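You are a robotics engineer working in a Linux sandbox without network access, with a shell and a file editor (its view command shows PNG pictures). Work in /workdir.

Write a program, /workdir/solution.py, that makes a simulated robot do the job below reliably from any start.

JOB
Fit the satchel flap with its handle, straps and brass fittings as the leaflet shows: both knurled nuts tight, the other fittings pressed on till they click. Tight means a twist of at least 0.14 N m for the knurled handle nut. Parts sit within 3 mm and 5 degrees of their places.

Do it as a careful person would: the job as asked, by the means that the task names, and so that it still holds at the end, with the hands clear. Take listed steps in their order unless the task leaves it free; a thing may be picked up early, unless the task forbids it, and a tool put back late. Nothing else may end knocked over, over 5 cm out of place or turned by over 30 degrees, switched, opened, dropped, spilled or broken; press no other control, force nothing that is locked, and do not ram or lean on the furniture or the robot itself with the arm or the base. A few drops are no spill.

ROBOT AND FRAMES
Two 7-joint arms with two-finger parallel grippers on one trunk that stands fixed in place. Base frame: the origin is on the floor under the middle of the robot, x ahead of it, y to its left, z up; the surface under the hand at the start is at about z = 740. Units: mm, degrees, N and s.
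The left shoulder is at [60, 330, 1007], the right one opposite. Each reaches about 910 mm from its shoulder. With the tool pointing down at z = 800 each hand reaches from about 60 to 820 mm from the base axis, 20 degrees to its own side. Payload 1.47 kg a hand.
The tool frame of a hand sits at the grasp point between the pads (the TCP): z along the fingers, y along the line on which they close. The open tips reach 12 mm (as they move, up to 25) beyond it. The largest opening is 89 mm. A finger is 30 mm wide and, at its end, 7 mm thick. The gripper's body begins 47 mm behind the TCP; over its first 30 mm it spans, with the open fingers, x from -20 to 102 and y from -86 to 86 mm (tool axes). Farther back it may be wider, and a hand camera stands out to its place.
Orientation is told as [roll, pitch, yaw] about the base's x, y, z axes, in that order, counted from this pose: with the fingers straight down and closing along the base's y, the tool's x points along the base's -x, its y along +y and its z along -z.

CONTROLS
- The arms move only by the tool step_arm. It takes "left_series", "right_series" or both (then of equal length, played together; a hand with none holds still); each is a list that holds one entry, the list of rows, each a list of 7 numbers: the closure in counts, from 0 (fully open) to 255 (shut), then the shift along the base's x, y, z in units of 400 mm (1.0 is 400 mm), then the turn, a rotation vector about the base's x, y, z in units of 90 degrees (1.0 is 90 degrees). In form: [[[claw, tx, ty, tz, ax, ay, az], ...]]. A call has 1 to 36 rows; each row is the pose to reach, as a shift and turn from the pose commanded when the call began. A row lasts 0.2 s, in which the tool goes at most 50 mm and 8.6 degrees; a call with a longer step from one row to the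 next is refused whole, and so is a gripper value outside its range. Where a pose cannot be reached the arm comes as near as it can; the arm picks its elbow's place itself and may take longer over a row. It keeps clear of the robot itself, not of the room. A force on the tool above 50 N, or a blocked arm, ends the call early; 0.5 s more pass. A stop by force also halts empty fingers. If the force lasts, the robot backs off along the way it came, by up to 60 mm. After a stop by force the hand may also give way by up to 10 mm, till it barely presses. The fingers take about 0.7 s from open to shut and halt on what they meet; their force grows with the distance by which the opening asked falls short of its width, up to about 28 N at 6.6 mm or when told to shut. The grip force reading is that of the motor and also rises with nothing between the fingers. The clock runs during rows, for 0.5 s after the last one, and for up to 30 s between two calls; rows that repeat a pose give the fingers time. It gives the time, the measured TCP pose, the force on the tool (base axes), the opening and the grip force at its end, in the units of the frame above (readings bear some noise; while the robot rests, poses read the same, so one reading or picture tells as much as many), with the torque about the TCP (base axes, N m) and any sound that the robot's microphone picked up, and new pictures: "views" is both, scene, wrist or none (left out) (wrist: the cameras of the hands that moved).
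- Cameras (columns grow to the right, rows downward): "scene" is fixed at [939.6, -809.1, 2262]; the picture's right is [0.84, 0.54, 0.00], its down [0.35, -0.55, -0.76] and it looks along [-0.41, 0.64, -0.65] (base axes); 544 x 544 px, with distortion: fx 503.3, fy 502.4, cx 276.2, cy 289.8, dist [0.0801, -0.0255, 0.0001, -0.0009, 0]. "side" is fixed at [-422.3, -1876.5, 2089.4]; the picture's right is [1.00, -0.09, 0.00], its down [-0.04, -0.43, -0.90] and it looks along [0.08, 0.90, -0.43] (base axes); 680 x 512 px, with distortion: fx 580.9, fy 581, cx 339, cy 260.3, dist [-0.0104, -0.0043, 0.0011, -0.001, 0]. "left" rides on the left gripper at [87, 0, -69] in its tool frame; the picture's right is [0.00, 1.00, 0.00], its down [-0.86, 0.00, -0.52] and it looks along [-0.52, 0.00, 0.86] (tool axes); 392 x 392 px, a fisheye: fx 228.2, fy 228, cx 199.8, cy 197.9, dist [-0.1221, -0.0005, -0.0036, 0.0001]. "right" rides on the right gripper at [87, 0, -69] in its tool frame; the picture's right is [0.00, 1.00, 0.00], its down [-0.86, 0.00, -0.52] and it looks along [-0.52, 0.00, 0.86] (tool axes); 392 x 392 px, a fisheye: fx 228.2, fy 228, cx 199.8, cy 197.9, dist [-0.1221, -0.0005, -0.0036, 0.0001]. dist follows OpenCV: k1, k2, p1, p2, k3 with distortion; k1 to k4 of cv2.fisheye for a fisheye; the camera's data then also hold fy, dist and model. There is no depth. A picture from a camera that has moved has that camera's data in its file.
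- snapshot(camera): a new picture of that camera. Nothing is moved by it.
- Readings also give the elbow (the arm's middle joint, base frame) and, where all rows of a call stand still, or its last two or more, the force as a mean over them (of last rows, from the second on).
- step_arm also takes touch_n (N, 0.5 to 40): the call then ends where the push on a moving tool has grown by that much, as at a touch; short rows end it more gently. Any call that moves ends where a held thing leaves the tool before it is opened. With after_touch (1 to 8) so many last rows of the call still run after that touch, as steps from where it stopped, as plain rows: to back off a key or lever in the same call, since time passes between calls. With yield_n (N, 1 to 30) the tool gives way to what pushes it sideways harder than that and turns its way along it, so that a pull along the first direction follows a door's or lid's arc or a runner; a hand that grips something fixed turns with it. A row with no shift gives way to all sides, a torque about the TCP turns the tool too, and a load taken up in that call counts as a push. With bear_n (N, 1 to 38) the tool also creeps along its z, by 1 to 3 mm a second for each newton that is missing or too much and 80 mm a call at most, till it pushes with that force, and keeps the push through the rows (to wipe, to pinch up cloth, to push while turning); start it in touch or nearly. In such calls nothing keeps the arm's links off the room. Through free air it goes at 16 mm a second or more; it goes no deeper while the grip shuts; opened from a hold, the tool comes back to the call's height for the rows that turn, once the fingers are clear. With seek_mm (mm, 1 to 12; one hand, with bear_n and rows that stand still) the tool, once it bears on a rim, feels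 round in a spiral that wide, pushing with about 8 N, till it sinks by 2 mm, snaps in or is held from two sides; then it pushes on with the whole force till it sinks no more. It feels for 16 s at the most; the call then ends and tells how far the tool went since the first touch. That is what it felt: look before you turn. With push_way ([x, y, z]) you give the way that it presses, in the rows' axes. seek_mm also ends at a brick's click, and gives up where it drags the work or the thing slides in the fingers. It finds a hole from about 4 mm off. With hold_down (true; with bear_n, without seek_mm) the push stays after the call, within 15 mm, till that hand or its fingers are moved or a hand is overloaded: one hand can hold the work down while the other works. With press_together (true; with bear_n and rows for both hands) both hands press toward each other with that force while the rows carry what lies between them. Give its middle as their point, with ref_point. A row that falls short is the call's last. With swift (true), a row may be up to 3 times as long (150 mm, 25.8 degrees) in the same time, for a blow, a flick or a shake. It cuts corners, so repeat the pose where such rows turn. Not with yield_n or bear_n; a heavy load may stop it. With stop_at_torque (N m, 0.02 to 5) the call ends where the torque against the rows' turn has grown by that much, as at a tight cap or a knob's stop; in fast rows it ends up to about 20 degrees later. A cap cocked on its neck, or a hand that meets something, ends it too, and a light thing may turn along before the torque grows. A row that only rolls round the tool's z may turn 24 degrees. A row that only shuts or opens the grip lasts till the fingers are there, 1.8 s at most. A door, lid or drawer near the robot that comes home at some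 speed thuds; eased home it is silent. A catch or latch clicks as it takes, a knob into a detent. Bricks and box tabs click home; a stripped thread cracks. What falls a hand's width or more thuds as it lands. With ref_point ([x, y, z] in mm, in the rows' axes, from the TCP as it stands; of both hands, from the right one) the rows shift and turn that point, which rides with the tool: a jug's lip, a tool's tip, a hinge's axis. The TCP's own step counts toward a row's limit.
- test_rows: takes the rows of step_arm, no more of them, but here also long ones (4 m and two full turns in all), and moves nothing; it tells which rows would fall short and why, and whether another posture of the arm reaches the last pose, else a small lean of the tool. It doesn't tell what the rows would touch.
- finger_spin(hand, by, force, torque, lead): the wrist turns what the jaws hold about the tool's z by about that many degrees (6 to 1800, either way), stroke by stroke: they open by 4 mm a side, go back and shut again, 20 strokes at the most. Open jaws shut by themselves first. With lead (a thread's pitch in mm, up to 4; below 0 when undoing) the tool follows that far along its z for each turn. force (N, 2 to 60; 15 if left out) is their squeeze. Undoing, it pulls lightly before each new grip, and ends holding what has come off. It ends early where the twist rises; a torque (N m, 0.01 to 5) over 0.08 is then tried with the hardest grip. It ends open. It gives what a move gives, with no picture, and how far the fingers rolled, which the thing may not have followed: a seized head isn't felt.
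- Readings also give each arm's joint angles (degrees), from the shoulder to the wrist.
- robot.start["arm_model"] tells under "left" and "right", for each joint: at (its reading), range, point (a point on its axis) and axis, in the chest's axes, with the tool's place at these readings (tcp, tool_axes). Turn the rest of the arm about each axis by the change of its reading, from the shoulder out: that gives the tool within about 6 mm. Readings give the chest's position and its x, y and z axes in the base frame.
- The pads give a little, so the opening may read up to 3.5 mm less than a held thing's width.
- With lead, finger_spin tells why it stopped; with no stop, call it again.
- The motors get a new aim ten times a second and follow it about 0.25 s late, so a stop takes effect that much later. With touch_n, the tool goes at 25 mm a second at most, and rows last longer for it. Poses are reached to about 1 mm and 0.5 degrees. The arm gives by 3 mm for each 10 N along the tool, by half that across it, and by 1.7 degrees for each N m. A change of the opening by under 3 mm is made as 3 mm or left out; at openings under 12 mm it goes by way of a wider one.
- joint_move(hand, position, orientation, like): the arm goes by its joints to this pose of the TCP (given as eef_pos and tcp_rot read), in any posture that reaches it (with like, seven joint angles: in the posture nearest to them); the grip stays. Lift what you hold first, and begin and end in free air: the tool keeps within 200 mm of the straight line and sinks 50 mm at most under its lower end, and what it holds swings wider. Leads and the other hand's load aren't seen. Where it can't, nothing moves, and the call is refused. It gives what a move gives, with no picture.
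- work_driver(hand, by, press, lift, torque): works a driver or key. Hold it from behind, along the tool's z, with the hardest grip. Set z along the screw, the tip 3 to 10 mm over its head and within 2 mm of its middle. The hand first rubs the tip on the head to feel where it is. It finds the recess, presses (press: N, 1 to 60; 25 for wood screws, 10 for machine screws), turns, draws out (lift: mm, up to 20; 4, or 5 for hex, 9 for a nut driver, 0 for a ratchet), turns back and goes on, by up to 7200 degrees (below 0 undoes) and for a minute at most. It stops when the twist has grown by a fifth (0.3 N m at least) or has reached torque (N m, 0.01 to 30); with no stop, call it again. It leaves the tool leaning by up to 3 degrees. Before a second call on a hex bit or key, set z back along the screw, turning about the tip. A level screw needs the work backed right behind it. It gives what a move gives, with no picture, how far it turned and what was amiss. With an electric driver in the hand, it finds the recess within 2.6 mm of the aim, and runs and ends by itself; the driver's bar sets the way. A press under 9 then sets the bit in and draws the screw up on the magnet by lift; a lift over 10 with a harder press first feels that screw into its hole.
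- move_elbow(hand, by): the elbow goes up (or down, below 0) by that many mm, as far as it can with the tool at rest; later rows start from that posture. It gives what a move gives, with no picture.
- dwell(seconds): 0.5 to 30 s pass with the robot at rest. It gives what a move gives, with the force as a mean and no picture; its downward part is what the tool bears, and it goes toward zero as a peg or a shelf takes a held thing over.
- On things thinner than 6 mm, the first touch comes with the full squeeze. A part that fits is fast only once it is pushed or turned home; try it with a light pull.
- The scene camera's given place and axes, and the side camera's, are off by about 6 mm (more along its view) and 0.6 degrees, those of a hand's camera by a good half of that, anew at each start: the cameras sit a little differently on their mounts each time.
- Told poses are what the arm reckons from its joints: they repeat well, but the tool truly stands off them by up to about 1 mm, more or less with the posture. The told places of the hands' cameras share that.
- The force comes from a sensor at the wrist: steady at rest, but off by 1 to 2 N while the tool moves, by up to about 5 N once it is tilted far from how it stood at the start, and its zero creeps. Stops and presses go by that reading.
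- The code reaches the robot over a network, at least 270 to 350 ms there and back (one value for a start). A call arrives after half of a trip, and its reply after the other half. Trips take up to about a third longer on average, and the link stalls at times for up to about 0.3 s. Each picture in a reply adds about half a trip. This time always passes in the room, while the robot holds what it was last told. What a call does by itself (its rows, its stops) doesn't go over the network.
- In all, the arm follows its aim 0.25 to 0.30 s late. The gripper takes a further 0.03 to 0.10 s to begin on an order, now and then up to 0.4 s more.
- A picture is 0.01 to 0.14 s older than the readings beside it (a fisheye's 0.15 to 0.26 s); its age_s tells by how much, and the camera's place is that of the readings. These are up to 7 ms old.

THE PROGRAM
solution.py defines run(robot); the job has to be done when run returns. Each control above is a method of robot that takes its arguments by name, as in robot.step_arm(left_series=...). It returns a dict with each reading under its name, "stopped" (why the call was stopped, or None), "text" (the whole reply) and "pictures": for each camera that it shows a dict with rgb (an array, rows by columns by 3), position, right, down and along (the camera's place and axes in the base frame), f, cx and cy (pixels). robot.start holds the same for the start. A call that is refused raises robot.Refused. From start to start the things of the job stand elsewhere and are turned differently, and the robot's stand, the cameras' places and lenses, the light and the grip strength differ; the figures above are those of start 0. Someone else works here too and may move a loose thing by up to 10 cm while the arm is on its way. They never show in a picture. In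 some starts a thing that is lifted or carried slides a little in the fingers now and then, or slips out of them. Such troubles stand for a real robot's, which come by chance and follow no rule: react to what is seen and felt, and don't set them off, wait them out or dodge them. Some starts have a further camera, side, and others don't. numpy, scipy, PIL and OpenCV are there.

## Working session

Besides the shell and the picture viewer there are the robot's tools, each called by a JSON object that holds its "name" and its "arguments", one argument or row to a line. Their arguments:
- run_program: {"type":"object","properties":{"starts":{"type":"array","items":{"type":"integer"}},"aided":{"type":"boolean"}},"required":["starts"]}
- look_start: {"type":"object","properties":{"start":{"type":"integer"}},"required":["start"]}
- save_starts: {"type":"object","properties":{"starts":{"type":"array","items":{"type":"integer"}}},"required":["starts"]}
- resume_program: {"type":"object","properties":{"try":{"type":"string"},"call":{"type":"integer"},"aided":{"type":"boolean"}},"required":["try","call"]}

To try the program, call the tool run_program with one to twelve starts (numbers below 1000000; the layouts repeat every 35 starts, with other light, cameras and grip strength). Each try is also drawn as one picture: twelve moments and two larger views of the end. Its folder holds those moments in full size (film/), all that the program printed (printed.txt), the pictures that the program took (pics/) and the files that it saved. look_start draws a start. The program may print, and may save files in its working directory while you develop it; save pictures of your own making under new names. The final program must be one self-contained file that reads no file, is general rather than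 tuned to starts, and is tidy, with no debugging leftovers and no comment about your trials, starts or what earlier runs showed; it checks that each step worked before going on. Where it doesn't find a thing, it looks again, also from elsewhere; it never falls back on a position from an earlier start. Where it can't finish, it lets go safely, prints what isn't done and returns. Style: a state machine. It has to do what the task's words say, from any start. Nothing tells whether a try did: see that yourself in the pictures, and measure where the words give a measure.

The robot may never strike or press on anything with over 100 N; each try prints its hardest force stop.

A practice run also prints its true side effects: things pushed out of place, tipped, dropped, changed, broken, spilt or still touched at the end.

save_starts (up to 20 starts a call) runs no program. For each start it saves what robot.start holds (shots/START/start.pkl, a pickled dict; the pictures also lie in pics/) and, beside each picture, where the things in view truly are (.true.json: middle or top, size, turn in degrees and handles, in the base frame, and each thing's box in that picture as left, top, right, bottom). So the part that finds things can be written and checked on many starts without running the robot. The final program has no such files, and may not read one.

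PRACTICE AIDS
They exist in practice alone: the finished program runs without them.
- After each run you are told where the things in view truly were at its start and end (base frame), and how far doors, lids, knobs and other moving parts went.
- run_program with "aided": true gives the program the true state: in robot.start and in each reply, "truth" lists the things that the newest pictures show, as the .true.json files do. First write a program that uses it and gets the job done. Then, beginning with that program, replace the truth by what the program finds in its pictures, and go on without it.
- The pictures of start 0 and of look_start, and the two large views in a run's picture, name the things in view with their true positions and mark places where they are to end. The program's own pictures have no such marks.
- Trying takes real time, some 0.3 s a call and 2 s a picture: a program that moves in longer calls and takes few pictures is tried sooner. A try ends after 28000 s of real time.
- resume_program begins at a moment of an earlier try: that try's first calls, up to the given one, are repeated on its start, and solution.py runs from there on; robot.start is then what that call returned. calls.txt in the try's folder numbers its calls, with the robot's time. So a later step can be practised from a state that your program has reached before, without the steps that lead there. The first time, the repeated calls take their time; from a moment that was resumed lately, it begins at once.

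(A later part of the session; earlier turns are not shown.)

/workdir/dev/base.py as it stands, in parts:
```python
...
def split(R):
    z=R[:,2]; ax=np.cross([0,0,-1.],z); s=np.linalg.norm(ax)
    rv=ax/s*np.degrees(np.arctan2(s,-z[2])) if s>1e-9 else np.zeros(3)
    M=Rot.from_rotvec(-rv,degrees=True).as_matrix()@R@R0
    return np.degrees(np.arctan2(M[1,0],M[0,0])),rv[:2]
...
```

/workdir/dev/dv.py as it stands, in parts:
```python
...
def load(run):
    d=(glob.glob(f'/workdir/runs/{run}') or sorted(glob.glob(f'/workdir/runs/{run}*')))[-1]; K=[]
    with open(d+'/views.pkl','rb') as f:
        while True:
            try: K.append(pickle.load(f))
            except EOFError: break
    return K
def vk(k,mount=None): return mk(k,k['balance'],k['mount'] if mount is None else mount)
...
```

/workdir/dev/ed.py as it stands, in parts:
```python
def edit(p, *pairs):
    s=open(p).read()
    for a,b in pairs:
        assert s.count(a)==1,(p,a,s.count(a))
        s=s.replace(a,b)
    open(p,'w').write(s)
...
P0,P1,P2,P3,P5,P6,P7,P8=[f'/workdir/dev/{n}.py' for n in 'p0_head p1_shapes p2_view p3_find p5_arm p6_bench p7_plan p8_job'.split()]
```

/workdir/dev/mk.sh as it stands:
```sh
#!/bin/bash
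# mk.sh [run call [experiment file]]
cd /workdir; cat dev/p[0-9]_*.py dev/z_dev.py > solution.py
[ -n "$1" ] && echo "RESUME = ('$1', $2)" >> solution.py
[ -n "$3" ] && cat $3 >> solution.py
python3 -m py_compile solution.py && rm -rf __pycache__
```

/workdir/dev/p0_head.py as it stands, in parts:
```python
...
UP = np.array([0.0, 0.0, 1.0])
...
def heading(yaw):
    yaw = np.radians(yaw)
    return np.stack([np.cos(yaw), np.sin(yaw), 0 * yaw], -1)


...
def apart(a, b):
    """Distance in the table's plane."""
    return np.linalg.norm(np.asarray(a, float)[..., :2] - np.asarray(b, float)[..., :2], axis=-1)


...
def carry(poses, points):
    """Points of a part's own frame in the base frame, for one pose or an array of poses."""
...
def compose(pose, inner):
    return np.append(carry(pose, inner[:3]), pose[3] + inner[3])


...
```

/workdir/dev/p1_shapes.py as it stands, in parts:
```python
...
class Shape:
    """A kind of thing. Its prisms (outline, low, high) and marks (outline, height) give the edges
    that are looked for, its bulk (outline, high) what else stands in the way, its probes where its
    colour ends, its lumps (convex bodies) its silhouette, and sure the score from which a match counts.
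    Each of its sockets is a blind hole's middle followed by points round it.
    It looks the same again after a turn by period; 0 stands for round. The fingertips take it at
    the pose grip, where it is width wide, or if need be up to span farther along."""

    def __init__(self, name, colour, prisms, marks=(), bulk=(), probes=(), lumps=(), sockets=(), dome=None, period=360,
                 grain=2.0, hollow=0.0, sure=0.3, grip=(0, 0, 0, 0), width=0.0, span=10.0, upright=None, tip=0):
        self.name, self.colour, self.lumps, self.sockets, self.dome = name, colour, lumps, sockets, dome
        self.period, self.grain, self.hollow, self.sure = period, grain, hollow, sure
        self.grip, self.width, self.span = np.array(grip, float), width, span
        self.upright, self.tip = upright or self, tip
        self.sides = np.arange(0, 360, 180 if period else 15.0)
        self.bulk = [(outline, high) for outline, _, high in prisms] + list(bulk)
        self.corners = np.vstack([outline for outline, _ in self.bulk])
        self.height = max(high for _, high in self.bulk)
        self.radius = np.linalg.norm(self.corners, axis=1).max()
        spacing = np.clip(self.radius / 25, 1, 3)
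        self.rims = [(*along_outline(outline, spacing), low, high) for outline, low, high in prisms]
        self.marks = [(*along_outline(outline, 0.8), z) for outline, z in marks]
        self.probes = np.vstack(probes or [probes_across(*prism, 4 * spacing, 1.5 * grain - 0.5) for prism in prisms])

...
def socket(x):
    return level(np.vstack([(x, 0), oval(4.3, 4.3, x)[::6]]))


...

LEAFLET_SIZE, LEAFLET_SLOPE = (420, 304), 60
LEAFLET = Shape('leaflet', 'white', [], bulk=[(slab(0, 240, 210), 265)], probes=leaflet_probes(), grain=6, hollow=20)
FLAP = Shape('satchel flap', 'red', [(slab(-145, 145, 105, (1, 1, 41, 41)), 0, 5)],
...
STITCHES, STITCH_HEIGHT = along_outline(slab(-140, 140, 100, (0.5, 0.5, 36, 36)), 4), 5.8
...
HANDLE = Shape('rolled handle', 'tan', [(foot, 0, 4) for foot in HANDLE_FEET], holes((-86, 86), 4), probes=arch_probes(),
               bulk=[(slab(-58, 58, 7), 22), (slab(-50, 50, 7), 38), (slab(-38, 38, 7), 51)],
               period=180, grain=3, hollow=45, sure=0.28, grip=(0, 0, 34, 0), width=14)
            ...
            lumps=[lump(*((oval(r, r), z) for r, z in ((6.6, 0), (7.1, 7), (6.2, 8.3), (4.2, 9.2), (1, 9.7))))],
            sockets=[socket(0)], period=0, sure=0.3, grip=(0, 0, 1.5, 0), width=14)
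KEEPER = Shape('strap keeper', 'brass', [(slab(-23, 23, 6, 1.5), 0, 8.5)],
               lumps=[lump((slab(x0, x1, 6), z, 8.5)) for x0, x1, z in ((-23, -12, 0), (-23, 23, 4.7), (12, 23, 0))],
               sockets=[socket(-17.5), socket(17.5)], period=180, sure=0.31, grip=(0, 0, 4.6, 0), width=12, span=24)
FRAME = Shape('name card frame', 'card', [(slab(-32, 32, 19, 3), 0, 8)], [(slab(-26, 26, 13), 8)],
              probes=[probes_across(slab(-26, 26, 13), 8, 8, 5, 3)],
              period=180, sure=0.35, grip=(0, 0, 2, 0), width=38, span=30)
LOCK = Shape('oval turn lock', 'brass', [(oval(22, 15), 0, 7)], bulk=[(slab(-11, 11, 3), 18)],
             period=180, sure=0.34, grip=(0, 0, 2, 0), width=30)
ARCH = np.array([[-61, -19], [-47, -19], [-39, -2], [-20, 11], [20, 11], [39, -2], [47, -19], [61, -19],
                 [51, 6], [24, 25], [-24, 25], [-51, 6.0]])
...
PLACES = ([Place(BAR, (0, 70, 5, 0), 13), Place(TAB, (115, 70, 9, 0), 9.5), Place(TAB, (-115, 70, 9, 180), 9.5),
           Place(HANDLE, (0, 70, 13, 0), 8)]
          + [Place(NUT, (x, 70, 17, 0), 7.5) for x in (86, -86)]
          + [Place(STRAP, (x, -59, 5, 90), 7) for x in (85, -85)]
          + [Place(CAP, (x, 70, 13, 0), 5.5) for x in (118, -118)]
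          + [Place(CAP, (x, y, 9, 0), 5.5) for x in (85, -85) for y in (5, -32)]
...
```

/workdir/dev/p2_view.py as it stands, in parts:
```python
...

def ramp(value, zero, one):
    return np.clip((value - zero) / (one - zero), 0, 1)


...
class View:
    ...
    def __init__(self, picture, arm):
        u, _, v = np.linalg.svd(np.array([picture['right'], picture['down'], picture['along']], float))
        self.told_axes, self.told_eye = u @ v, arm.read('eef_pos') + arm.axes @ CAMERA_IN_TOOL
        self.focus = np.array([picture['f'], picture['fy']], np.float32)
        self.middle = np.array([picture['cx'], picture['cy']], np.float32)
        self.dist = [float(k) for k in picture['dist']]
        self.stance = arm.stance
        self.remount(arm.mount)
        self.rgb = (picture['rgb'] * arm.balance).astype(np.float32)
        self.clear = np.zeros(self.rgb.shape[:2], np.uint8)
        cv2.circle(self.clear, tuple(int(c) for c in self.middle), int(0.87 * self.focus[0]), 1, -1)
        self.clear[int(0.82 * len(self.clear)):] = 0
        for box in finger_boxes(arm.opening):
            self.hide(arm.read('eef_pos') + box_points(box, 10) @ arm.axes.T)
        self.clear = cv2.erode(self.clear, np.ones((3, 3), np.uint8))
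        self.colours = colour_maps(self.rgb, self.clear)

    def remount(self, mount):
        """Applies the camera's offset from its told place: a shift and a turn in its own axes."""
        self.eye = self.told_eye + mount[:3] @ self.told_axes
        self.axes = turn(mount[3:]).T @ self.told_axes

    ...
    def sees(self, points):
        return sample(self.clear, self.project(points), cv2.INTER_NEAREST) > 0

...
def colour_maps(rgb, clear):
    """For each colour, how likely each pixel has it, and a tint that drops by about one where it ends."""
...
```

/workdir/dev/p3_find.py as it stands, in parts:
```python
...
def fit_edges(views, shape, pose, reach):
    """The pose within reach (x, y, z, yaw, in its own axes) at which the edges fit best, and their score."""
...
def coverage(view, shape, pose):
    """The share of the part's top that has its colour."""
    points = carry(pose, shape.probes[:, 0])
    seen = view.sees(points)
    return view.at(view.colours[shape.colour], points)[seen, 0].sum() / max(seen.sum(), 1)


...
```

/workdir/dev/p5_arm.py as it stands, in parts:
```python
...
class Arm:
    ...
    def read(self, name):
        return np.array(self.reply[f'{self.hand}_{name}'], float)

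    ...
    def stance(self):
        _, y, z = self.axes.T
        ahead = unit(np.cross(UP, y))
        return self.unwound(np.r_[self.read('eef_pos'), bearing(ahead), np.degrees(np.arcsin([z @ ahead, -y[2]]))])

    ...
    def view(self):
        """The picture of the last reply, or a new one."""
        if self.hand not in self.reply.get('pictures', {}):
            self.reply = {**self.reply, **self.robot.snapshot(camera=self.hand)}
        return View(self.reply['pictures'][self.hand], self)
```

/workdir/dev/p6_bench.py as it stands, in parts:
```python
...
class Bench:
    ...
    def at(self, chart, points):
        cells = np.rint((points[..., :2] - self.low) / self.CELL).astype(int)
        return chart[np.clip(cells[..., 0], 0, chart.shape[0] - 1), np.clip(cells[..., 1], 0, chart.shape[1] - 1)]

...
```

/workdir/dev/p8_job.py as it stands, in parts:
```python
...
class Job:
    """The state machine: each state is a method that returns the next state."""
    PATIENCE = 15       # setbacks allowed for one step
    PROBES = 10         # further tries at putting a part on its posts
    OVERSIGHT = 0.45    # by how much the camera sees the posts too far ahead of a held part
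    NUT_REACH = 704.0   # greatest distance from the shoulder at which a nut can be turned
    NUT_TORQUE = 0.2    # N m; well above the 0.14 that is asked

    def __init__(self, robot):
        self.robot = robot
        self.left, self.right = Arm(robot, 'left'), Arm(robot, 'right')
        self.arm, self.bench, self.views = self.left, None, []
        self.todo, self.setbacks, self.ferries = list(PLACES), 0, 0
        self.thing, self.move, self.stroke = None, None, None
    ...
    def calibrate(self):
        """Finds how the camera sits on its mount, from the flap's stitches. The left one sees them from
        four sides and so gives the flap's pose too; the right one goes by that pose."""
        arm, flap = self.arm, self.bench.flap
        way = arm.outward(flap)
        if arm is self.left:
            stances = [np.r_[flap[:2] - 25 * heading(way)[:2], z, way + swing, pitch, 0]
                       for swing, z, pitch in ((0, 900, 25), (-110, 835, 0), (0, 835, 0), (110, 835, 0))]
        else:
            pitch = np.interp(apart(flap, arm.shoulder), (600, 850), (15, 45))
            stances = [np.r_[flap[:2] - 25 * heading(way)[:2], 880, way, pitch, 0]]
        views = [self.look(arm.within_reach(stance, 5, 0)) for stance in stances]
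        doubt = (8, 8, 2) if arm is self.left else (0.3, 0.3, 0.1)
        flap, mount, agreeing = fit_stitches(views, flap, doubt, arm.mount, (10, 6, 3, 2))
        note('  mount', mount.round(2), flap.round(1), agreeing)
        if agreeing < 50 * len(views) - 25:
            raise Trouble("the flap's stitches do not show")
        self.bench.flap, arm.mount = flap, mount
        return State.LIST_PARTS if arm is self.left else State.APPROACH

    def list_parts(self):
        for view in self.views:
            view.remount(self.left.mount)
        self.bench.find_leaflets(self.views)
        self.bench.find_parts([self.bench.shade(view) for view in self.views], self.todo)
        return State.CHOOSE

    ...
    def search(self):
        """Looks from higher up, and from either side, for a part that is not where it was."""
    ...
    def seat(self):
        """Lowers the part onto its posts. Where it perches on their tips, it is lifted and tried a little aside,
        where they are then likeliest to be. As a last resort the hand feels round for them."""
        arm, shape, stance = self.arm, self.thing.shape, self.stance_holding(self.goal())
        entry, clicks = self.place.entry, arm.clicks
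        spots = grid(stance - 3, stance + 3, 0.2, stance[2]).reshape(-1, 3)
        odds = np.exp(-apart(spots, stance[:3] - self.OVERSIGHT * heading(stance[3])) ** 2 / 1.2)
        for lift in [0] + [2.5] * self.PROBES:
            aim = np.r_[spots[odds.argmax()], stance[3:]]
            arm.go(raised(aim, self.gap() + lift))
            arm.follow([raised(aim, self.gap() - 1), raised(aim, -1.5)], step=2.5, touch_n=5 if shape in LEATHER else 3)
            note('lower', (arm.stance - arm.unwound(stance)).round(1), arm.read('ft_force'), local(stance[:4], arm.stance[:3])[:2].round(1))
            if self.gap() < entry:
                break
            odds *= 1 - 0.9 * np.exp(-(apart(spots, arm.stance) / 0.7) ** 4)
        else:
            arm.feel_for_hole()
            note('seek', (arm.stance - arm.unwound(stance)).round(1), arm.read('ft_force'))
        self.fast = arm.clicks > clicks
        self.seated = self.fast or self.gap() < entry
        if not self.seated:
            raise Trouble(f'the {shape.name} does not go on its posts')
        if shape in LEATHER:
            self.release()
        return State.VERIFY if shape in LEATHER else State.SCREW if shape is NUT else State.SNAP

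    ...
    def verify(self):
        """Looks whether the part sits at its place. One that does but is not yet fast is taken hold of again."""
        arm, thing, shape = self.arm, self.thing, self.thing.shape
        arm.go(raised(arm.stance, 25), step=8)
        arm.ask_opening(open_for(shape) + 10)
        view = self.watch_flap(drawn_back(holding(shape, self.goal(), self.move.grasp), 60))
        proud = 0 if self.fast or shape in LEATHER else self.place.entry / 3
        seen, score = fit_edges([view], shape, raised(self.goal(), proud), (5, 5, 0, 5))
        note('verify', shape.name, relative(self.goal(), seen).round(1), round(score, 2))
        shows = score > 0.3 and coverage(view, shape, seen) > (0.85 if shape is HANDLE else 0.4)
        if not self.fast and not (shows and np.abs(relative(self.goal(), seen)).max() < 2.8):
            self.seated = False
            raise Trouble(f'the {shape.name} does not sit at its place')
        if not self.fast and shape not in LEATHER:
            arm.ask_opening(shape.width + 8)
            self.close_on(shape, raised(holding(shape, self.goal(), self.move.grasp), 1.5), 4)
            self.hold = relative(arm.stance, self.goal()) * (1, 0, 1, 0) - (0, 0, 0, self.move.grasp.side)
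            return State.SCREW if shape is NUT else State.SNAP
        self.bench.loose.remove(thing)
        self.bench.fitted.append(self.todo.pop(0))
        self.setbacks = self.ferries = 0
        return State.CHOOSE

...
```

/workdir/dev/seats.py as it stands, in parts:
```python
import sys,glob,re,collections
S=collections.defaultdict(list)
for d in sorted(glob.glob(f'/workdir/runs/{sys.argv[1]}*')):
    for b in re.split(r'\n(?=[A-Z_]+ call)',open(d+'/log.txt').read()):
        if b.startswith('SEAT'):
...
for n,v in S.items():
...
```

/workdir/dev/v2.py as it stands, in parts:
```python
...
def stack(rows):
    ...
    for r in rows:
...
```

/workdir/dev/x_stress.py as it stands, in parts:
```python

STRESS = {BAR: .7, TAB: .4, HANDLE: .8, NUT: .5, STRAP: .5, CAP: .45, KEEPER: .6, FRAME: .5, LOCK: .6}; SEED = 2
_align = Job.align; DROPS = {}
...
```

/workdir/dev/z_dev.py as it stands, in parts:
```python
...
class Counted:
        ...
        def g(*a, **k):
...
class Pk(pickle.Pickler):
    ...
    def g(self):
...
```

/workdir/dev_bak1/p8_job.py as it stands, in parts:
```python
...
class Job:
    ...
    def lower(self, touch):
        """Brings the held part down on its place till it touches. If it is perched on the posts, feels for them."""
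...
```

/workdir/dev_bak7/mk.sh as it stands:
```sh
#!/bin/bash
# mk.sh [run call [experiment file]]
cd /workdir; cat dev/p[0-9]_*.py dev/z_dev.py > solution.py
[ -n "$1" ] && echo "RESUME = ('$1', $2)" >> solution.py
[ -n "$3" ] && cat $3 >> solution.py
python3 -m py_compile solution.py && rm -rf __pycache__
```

```bash
cd /workdir; cat dev/ed.py; cat > /tmp/e.py <<'E'
exec(open('/workdir/dev/ed.py').read())
P2='/workdir/dev/p2_view.py'; P5='/workdir/dev/p5_arm.py'; P8='/workdir/dev/p8_job.py'; P1='/workdir/dev/p1_shapes.py'
edit(P2,("""        self.stance = arm.stance
        self.remount(arm.mount)
        self.rgb = (picture['rgb'] * arm.balance).astype(np.float32)
        self.clear = np.zeros(self.rgb.shape[:2], np.uint8)
""","""        self.stance, self.raw = arm.stance, picture['rgb']
        self.remount(arm.mount)
        self.clear = np.zeros(self.raw.shape[:2], np.uint8)
"""),("""        self.colours = colour_maps(self.rgb, self.clear)

""","""        self.rebalance(arm.balance)

    def rebalance(self, balance):
        self.rgb = (self.raw * balance).astype(np.float32)
        self.colours = colour_maps(self.rgb, self.clear)

"""),("""def ramp(value""","""def mat_balance(view, flap):
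    \"\"\"Further gains that give the mat round the flap its true, slightly blue grey.\"\"\"
    ring = carry(flap, STITCHES[0] + 20 * np.cross(STITCHES[1], UP))
    tone = np.log(view.at(view.rgb, ring)[view.sees(ring)] + 6)
    return np.exp(np.clip(MAT_TINT - np.median(tone - tone[:, 1:2], 0), -0.05, 0.05))


def ramp(value"""))
edit(P1,("""LEAFLET_SIZE, LEAFLET_SLOPE = (420, 304), 60
""","""MAT_TINT = np.array([-0.073, 0, 0.044])      # logarithms of the mats' red, green and blue, less that of their green
LEAFLET_SIZE, LEAFLET_SLOPE = (420, 304), 60
"""))
edit(P8,("""        self.bench.flap, arm.mount = flap, mount
""","""        self.bench.flap, arm.mount, arm.balance = flap, mount, arm.balance * mat_balance(views[0], flap)
"""),("""            view.remount(self.left.mount)
""","""            view.remount(self.left.mount)
            view.rebalance(self.left.balance)
"""),("""        \"\"\"Finds how the camera sits on its mount, from the flap's stitches. The left one sees them from
        four sides and so gives the flap's pose too; the right one goes by that pose.\"\"\"""",
"""        \"\"\"Finds the camera's colour cast, and from the flap's stitches how it sits on its mount. The left one
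        sees them from four sides and so gives the flap's pose too; the right one goes by that pose.\"\"\""""),
("(0.85 if shape is HANDLE","(0.8 if shape is HANDLE"))
E
python3 /tmp/e.py; cat > /tmp/c4.py <<'E'
exec(open('/workdir/dev/dv.py').read())
import os
for d in sorted(glob.glob('/workdir/runs/047*'))+['035_start9','036_start15','044_start36']:
    run=os.path.basename(d); K=load(run)
    c=[k for k in K if k['state']=='calibrate'][0]; f=[k for k in K if k['state']=='approach'][0]; g=mat_balance(vk(c,f['mount']),f['flap'])
    k=[k for k in K if k['state']=='verify' and k['thing'][0]==HANDLE.name][0]
    v=vk(k); goal=compose(k['flap'],np.array(PLACES[3].pose,float)); seen,score=fit_edges([v],HANDLE,goal,(5,5,0,5)); a=coverage(v,HANDLE,seen); v.rebalance(k['balance']*g)
    print(run,g.round(3)*100,round(a,2),round(coverage(v,HANDLE,seen),2))
E
python3 /tmp/c4.py; grep -n 'view.stance\|\.stance' dev/p2_view.py dev/p3_find.py dev/p6_bench.py; dev/lg.sh 047_start39; python3 dev/seats.py 047
```

```text
def edit(p, *pairs):
    s=open(p).read()
    for a,b in pairs:
        assert s.count(a)==1,(p,a,s.count(a))
        s=s.replace(a,b)
    open(p,'w').write(s)
def between(p,a,b,new):
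    s=open(p).read(); i=s.index(a); j=s.index(b,i) if b else len(s); open(p,'w').write(s[:i]+new+s[j:])
P0,P1,P2,P3,P5,P6,P7,P8=[f'/workdir/dev/{n}.py' for n in 'p0_head p1_shapes p2_view p3_find p5_arm p6_bench p7_plan p8_job'.split()]
047_start35 [ 99.5 100.  101.2] 1.0 1.0
047_start37 [100.9 100.   99.5] 1.0 1.0
047_start39 [100.  100.   99.8] 0.99 0.99
047_start44 [ 99.2 100.  100.9] 1.0 0.99
047_start54 [101.8 100.   97.2] 1.0 1.0
047_start71 [100.2 100.   99.4] 0.99 0.99
047_start73 [102.8 100.   99. ] 0.81 0.99
047_start76 [100.9 100.   99.4] 0.99 0.99
035_start9 [100.5 100.   99.4] 0.97 0.98
036_start15 [ 99.4 100.  101.2] 0.67 0.65
044_start36 [101.6 100.   98.7] 0.96 0.99
dev/p2_view.py:59:        self.stance, self.raw = arm.stance, picture['rgb']
== /workdir/runs/047_start39
      1 pick: the fingers did not close on the ring tab
      1 set_down: the part slipped out of the fingers
      1 pick: the fingers did not close on the pointed strap
      1 align: the part slipped out of the fingers
      1 verify: the pointed strap does not sit at its place
      1 pick: the fingers did not close on the rivet cap
      1 align: the part slipped out of the fingers
      1 verify: the rivet cap does not sit at its place
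      2 align: the part slipped out of the fingers
 mount [ 3.55 4.97 -3.4 -0.02 -0.61 0.36] [618.2 267.3 740. 268.7] 654
 TROUBLE Trouble('the fingers did not close on the ring tab')
 move 4 left 0.0 0.0 -10.0 0.0 0.0 0.0 ferry0 tip0 [475. 121. 740. 320.] [637.9 43.4 754. 10.7] J [ 38. 38. -14.]
 ! 49 ['stopped in row 9 (left hand): the held thing left the tool']
 TROUBLE Trouble('the part slipped out of the fingers')
 move 7 left 0.0 0.0 -10.0 0.0 0.0 0.0 ferry0 tip0 [461. 121. 740. 320.] [603.6 78.1 740. -11.2] J [32. 30. -8.]
tight True [ 0.1 0.08 -0.06] 23
tight True [ 0.05 0.04 -0.09] 18
 TROUBLE Trouble('the fingers did not close on the pointed strap')
 move 4 left 0.0 0.0 0.0 0.0 0.0 0.0 ferry0 tip0 [545. 471. 740. 340.] [630.3 595.9 754. 353.7] J [ -9. 43. -21.]
 ! 285 ['stopped in row 11 (left hand): the held thing left the tool']
 TROUBLE Trouble('the part slipped out of the fingers')
 TROUBLE Trouble('the pointed strap does not sit at its place')
 move 41 left 180.0 10.0 0.0 0.0 0.0 0.0 ferry10 tip0 [447. 163. 740. 80.] [549.6 194.7 747. 10.2] J [13. 26. -0.]
 TROUBLE Trouble('the fingers did not close on the rivet cap')
 posture 0 [413.7 342.8 740. 0. ]
 ! 441 ['stopped in row 14 (left hand): the held thing left the tool']
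 TROUBLE Trouble('the part slipped out of the fingers')
 TROUBLE Trouble('the rivet cap does not sit at its place')
 move 32 left 345.0 0.0 2.0 0.0 0.0 0.0 ferry0 tip0 [489. 415. 740. 40.] [ 574.8 341.1 747. -319.6] J [ 1. 19. -3.]
 move 32 left 345.0 0.0 2.0 0.0 0.0 0.0 ferry0 tip0 [489. 415. 740. 40.] [489.3 419.4 740. 40. ] J [-6. 14. -5.]
 posture 0 [490.9 418.2 740. 0. ]
 ! 492 ['stopped in row 6 (left hand): the held thing left the tool']
 TROUBLE Trouble('the part slipped out of the fingers')
 posture 0 [538.9 33.2 740. 90. ]
 ! 510 ['stopped in row 9 (left hand): the held thing left the tool']
 TROUBLE Trouble('the part slipped out of the fingers')
 posture 0 [542.5 79.6 740. 85. ]
 move 12 right 180.0 0.0 0.0 0.0 0.0 0.0 ferry0 tip0 [ 601. -103. 740. 200.] [ 661.5 -144. 740. 164.5] J [-1. 4. 17.]
 mount [ 3.61 1.3 -3.58 0.05 0.2 0.12] [622.6 267.5 740. 265.5] 81
 move 12 right 180.0 0.0 0.0 0.0 0.0 0.0 ferry0 tip0 [ 601. -103. 740. 200.] [ 660.7 -144.2 740. 164.9] J [10. 40. 10.]
 move 30 right 0.0 10.0 0.0 0.0 0.0 0.0 ferry10 tip0 [601. -89. 740. 20.] [741.3 -48.6 740. 60. ] J [10. 60. 22.]
seek [0.6 1.8 0.2 0.1 0.1 0. ] [0.2 0.4 0.1]
END 659 1496.0 1953 todo 0 cpu 205 MB 485
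bar 8 probes [(1, 8)] seek []
tab 16 probes [(1, 15), (2, 1)] seek []
handle 20 probes [(1, 14), (2, 3), (5, 2), (6, 1)] seek []
nut 14 probes [(1, 14)] seek []
strap 14 probes [(1, 14)] seek []
cap 42 probes [(1, 39), (2, 2), (4, 1)] seek []
keeper 14 probes [(1, 10), (2, 1), (4, 1), (5, 2)] seek []
frame 7 probes [(1, 4), (2, 1), (3, 1), (11, 1)] seek [('39', '599')]
lock 7 probes [(1, 1), (2, 1), (3, 1), (4, 1), (6, 1), (8, 1), (11, 1)] seek [('54', '459')]
```

```bash
cd /workdir; sed -i 's/self.stance, self.raw = arm.stance, picture/self.raw = picture/' dev/p2_view.py; grep -n 'v\.stance\|view\.stance' dev/*.py | head; cat dev/seats.py; python3 dev/seats.py 047 1 | grep -E 'lock|frame|keeper' | cut -c1-220
```

```text
import sys,glob,re,collections
S=collections.defaultdict(list)
for d in sorted(glob.glob(f'/workdir/runs/{sys.argv[1]}*')):
    for b in re.split(r'\n(?=[A-Z_]+ call)',open(d+'/log.txt').read()):
        if b.startswith('SEAT'):
            name=b.split('\n')[0].split()[-1]; L=re.findall(r'^lower.*\[([^\]]*)\]$',b,re.M)
            S[name].append((len(L),'seek' in b,d[-2:],L[-1].split() if L else '',b.split()[2]))
for n,v in S.items():
    print(n,len(v),'probes',sorted(collections.Counter(x[0] for x in v).items()),'seek',[(x[2],x[4]) for x in v if x[1]])
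    if len(sys.argv)>2: print('    ',' '.join(f'{x[2]}:{x[3][0]},{x[3][1]}' for x in v if x[0]>1 and not x[1]))
keeper 14 probes [(1, 10), (2, 1), (4, 1), (5, 2)] seek []
frame 7 probes [(1, 4), (2, 1), (3, 1), (11, 1)] seek [('39', '599')]
lock 7 probes [(1, 1), (2, 1), (3, 1), (4, 1), (6, 1), (8, 1), (11, 1)] seek [('54', '459')]
```

```bash
cd /workdir; for r in 046_start* 047_start*; do :; done; for d in runs/046_* runs/047_*; do python3 - $d <<'E'
import sys,re
d=sys.argv[1]; B=re.split(r'\n(?=[A-Z_]+ call)',open(d+'/log.txt').read())
for a,b in zip(B,B[1:]):
    if b.startswith('SEAT') and re.search('lock|frame',b.split('\n')[0]):
        L=re.findall(r'^lower.*\[([^\]]*)\]$',b,re.M); held=re.findall(r'^held.*',a,re.M); fl=re.findall(r'flap (.*)',a); sk=re.findall(r'^seek \[([^\]]*)',b,re.M)
        print(d[-11:],b.split('\n')[0].split()[-1],len(L),'at',L[-1],'|',re.sub(' +',' ',held[0][held[0].index('['):]),re.sub(' +',' ',fl[0]),sk)
E
done
```

```text
046_start42 frame 1 at 0.1 0.3 | [ 0.1 -0.22 0. 0. ] 0.61 [583. 285.2 740. 90.4] 45 []
046_start42 lock 1 at -0.3 -0.  | [-0.24 -0.2 0. 0. ] 0.51 [583.2 285.2 740. 90.5] 47 []
046_start43 frame 2 at 0.1 0.1 | [-0.1 -0.06 0. 0. ] 0.61 [654. 231.4 740. 266.2] 55 []
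046_start43 lock 1 at -0.8  0.2 | [-0.24 -0.1 0. 0. ] 0.49 [653.8 230.9 740. 266.3] 47 []
046_start45 frame 1 at -0.4 -0.4 | [ 0.3 -0.34 0. 0. ] 0.59 [578.6 219.6 740. 268.4] 56 []
046_start45 lock 11 at 0.9 1.  | [-0.06 -0.06 0. 0. ] 0.51 [579.3 219.5 740. 268.5] 49 ['-7.6  1.8  1.2 -1.4  0.5  0.2']
046_start47 frame 1 at -0.3  0.3 | [-0.44 0.1 0. 0. ] 0.6 [550.2 196.9 740. 257.8] 60 []
046_start47 lock 11 at -0.5 -0.5 | [-0.44 -0.34 0. 0. ] 0.53 [550.4 196.4 740. 257.8] 49 ['-1.7  2.2  0.8  0.4  0.4 -0. ']
046_start48 frame 1 at 0.1 0.1 | [-0.24 0.16 0. 0. ] 0.54 [644. 275.9 740. 281.5] 52 []
046_start48 lock 1 at -0.4 -0.1 | [0.94 0.1 0. 0. ] 0.48 [643.9 275.9 740. 281.5] 33 []
046_start50 frame 1 at -0.3  0.2 | [-0.24 0.34 0. 0. ] 0.58 [645.2 235.7 740. 267.1] 52 []
046_start50 lock 3 at -1.1  0.1 | [-0.28 0.18 0. 0. ] 0.51 [645.3 235.2 740. 267.1] 44 []
046_start51 frame 1 at  0.  -0.3 | [ 0.54 -0.3 0. 0. ] 0.57 [675.2 288.6 740. 261.8] 54 []
046_start51 lock 1 at -0.6 -0.1 | [-0.7 -0.1 0. 0. ] 0.63 [675.1 288.5 740. 261.7] 43 []
046_start52 frame 1 at -0.1  0.3 | [-0.16 -0.16 0. 0. ] 0.6 [648.1 205.8 740. 269.1] 58 []
046_start52 lock 3 at -0.8 -0.5 | [-0.1 0. 0. 0. ] 0.5 [648.2 205.4 740. 268.9] 61 []
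047_start35 frame 1 at -0. -1. | [-0.16 0.34 0. 0. ] 0.52 [676.2 328.6 740. 264.9] 53 []
047_start35 lock 1 at -0.9 -0.  | [-0.54 0.4 0. 0. ] 0.58 [676.3 328.4 740. 265. ] 29 []
047_start37 frame 3 at 0.6 0.4 | [ 0.54 -0.18 0. 0. ] 0.64 [569.8 201. 740. 276.3] 56 []
047_start37 lock 8 at -1.2 -0.1 | [-0.1 -0.24 0. 0. ] 0.52 [570.1 200.4 740. 276.3] 67 []
047_start39 frame 11 at  0.1 -1.1 | [-0.3 -0.4 0. 0. ] 0.62 [620.8 267.9 740. 265.3] 49 ['0.6 1.8 0.2 0.1 0.1 0. ']
047_start39 lock 6 at -1.6  0.1 | [-2.5 -0.54 0. -0. ] 0.54 [620.8 267.9 740. 265.4] 62 []
047_start44 frame 1 at -0.6  0.3 | [-0.7 -0.06 0. 0. ] 0.6 [418.1 228.5 740. 273.2] 69 []
047_start44 lock 3 at -0.9  0.1 | [ 0.1 -0.34 0. 0. ] 0.52 [417.8 228.3 740. 273.2] 50 []
047_start54 frame 2 at -0.3 -0.4 | [-0.34 0. 0. 0. ] 0.57 [601.2 272.7 740. 260.2] 60 []
047_start54 lock 11 at -2.3 -0.1 | [-0.9 0.58 0. 0. ] 0.58 [601.6 272.8 740. 260.1] 58 ['  4.8 -12.7   0.4  -1.5   0.5  -0.2']
047_start71 frame 1 at 0.1 0.1 | [-0.7 0.16 0. 0. ] 0.57 [649. 293. 740. 268.3] 53 []
047_start71 lock 4 at -0.9 -0.2 | [-0.24 0.4 0. 0. ] 0.49 [649.3 292.5 740. 268.4] 39 []
047_start76 frame 1 at -0.3  0.4 | [-0.76 -0.16 0. -0. ] 0.57 [589.6 267.1 740. 268.4] 58 []
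047_start76 lock 2 at -0.9  0.  | [-0. -0.24 0. 0. ] 0.54 [589.5 266.9 740. 268.4] 62 []
```

```bash
cd /workdir; cat > dev/seat2.py <<'E'
import sys,re,glob,collections,numpy as np
S=collections.defaultdict(list)
for d in sorted(sum((glob.glob(f'/workdir/runs/{a}_*') for a in sys.argv[1:]),[])):
    for b in re.split(r'\n(?=[A-Z_]+ call)',open(d+'/log.txt').read()):
        if b.startswith('SEAT'):
            L=[np.array(l.split(),float) for l in re.findall(r'^lower.*\[([^\]]*)\]$',b,re.M)]
            if L: S[b.split('\n')[0].split()[-1]].append((L,'seek' in b))
g=np.stack(np.meshgrid(np.arange(-3,3,.1),np.arange(-3,3,.1),indexing='ij'),-1)
for n,v in S.items():
    best=[]
    for r in (.5,.7,.9,1.2):
        lik=[]
        for L,seek in v:
            p=1
            for i,l in enumerate(L):
                h=.02+.93*np.exp(-(np.linalg.norm(g-l,axis=-1)/r)**4); p=p*(h if i==len(L)-1 and not seek else 1-h)
            lik.append(p)
        lik=np.array(lik)
        for s in (.25,.4,.6):
            for b in np.arange(-1.5,1,.1):
                pr=np.exp(-((g[...,0]-b)**2+g[...,1]**2)/2/s/s); pr/=pr.sum()
                best.append((np.log((lik*pr).sum((1,2))).sum(),r,s,round(b,1)))
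    best.sort(reverse=True); ok=[x[3] for x in best if x[0]>best[0][0]-1.5]
    print(n,len(v),'first',sum(len(L)==1 for L,_ in v),np.round(best[0],1),min(ok),max(ok))
E
python3 dev/seat2.py 046 047
```

```text
bar 16 first 16 [-2.8  1.2  0.2 -0.1] -0.4 0.3
tab 32 first 26 [-11.    1.2   0.2  -0.6] -0.8 -0.3
handle 28 first 22 [-23.9   1.2   0.4  -0.8] -1.0 -0.5
nut 30 first 30 [-4.1  1.2  0.2 -0.3] -0.6 -0.1
strap 30 first 26 [-19.1   1.2   0.4  -0.1] -0.4 0.2
cap 90 first 78 [-31.2   1.2   0.2  -0.9] -1.0 -0.8
keeper 31 first 20 [-36.8   1.2   0.4  -1.2] -1.4 -0.7
frame 15 first 11 [-15.4   0.7   0.2   0. ] -0.2 0.3
lock 15 first 5 [-20.4   0.5   0.2  -1. ] -1.3 -0.9
```

```bash
cd /workdir; cat > /tmp/e.py <<'E'
exec(open('/workdir/dev/ed.py').read())
edit(P8,("""    OVERSIGHT = 0.45    # by how much the camera sees the posts too far ahead of a held part
""",""),("""        odds = np.exp(-apart(spots, stance[:3] - self.OVERSIGHT * heading(stance[3])) ** 2 / 1.2)
""","""        odds = np.exp(-apart(spots, stance[:3] - shape.glare * heading(stance[3])) ** 2 / 1.2)
"""))
edit(P1,("""    the pose grip, where it is width wide, or if need be up to span farther along.\"\"\"
""","""    the pose grip, where it is width wide, or if need be up to span farther along.
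    In the fingers it looks farther from the camera than it is, by glare.\"\"\"
"""),("""                 grain=2.0, hollow=0.0, sure=0.3, grip=(0, 0, 0, 0), width=0.0, span=10.0, upright=None, tip=0):
""","""                 grain=2.0, hollow=0.0, sure=0.3, grip=(0, 0, 0, 0), width=0.0, span=10.0, glare=0.3,
                 upright=None, tip=0):
"""),("self.grip, self.width, self.span = np.array(grip, float), width, span","self.grip, self.width, self.span, self.glare = np.array(grip, float), width, span, glare"),
("sure=0.3, grip=(0, 0, 1.5, 0), width=14)\nKEEPER","sure=0.3, grip=(0, 0, 1.5, 0), width=14, glare=0.8)\nKEEPER"),
("""               sockets=[socket(-17.5), socket(17.5)], period=180, sure=0.31, grip=(0, 0, 4.6, 0), width=12, span=24)""",
"""               sockets=[socket(-17.5), socket(17.5)],
               period=180, sure=0.31, grip=(0, 0, 4.6, 0), width=12, span=24, glare=0.9)"""),
("width=38, span=30)","width=38, span=30, glare=0.0)"),("width=30)\nARCH","width=30, glare=1.0)\nARCH"))
E
python3 /tmp/e.py; sed -i 's/SEED = 2/SEED = 3/' dev/x_stress.py; dev/mk.sh none 0 dev/x_stress.py
```

```text
(no output)
```

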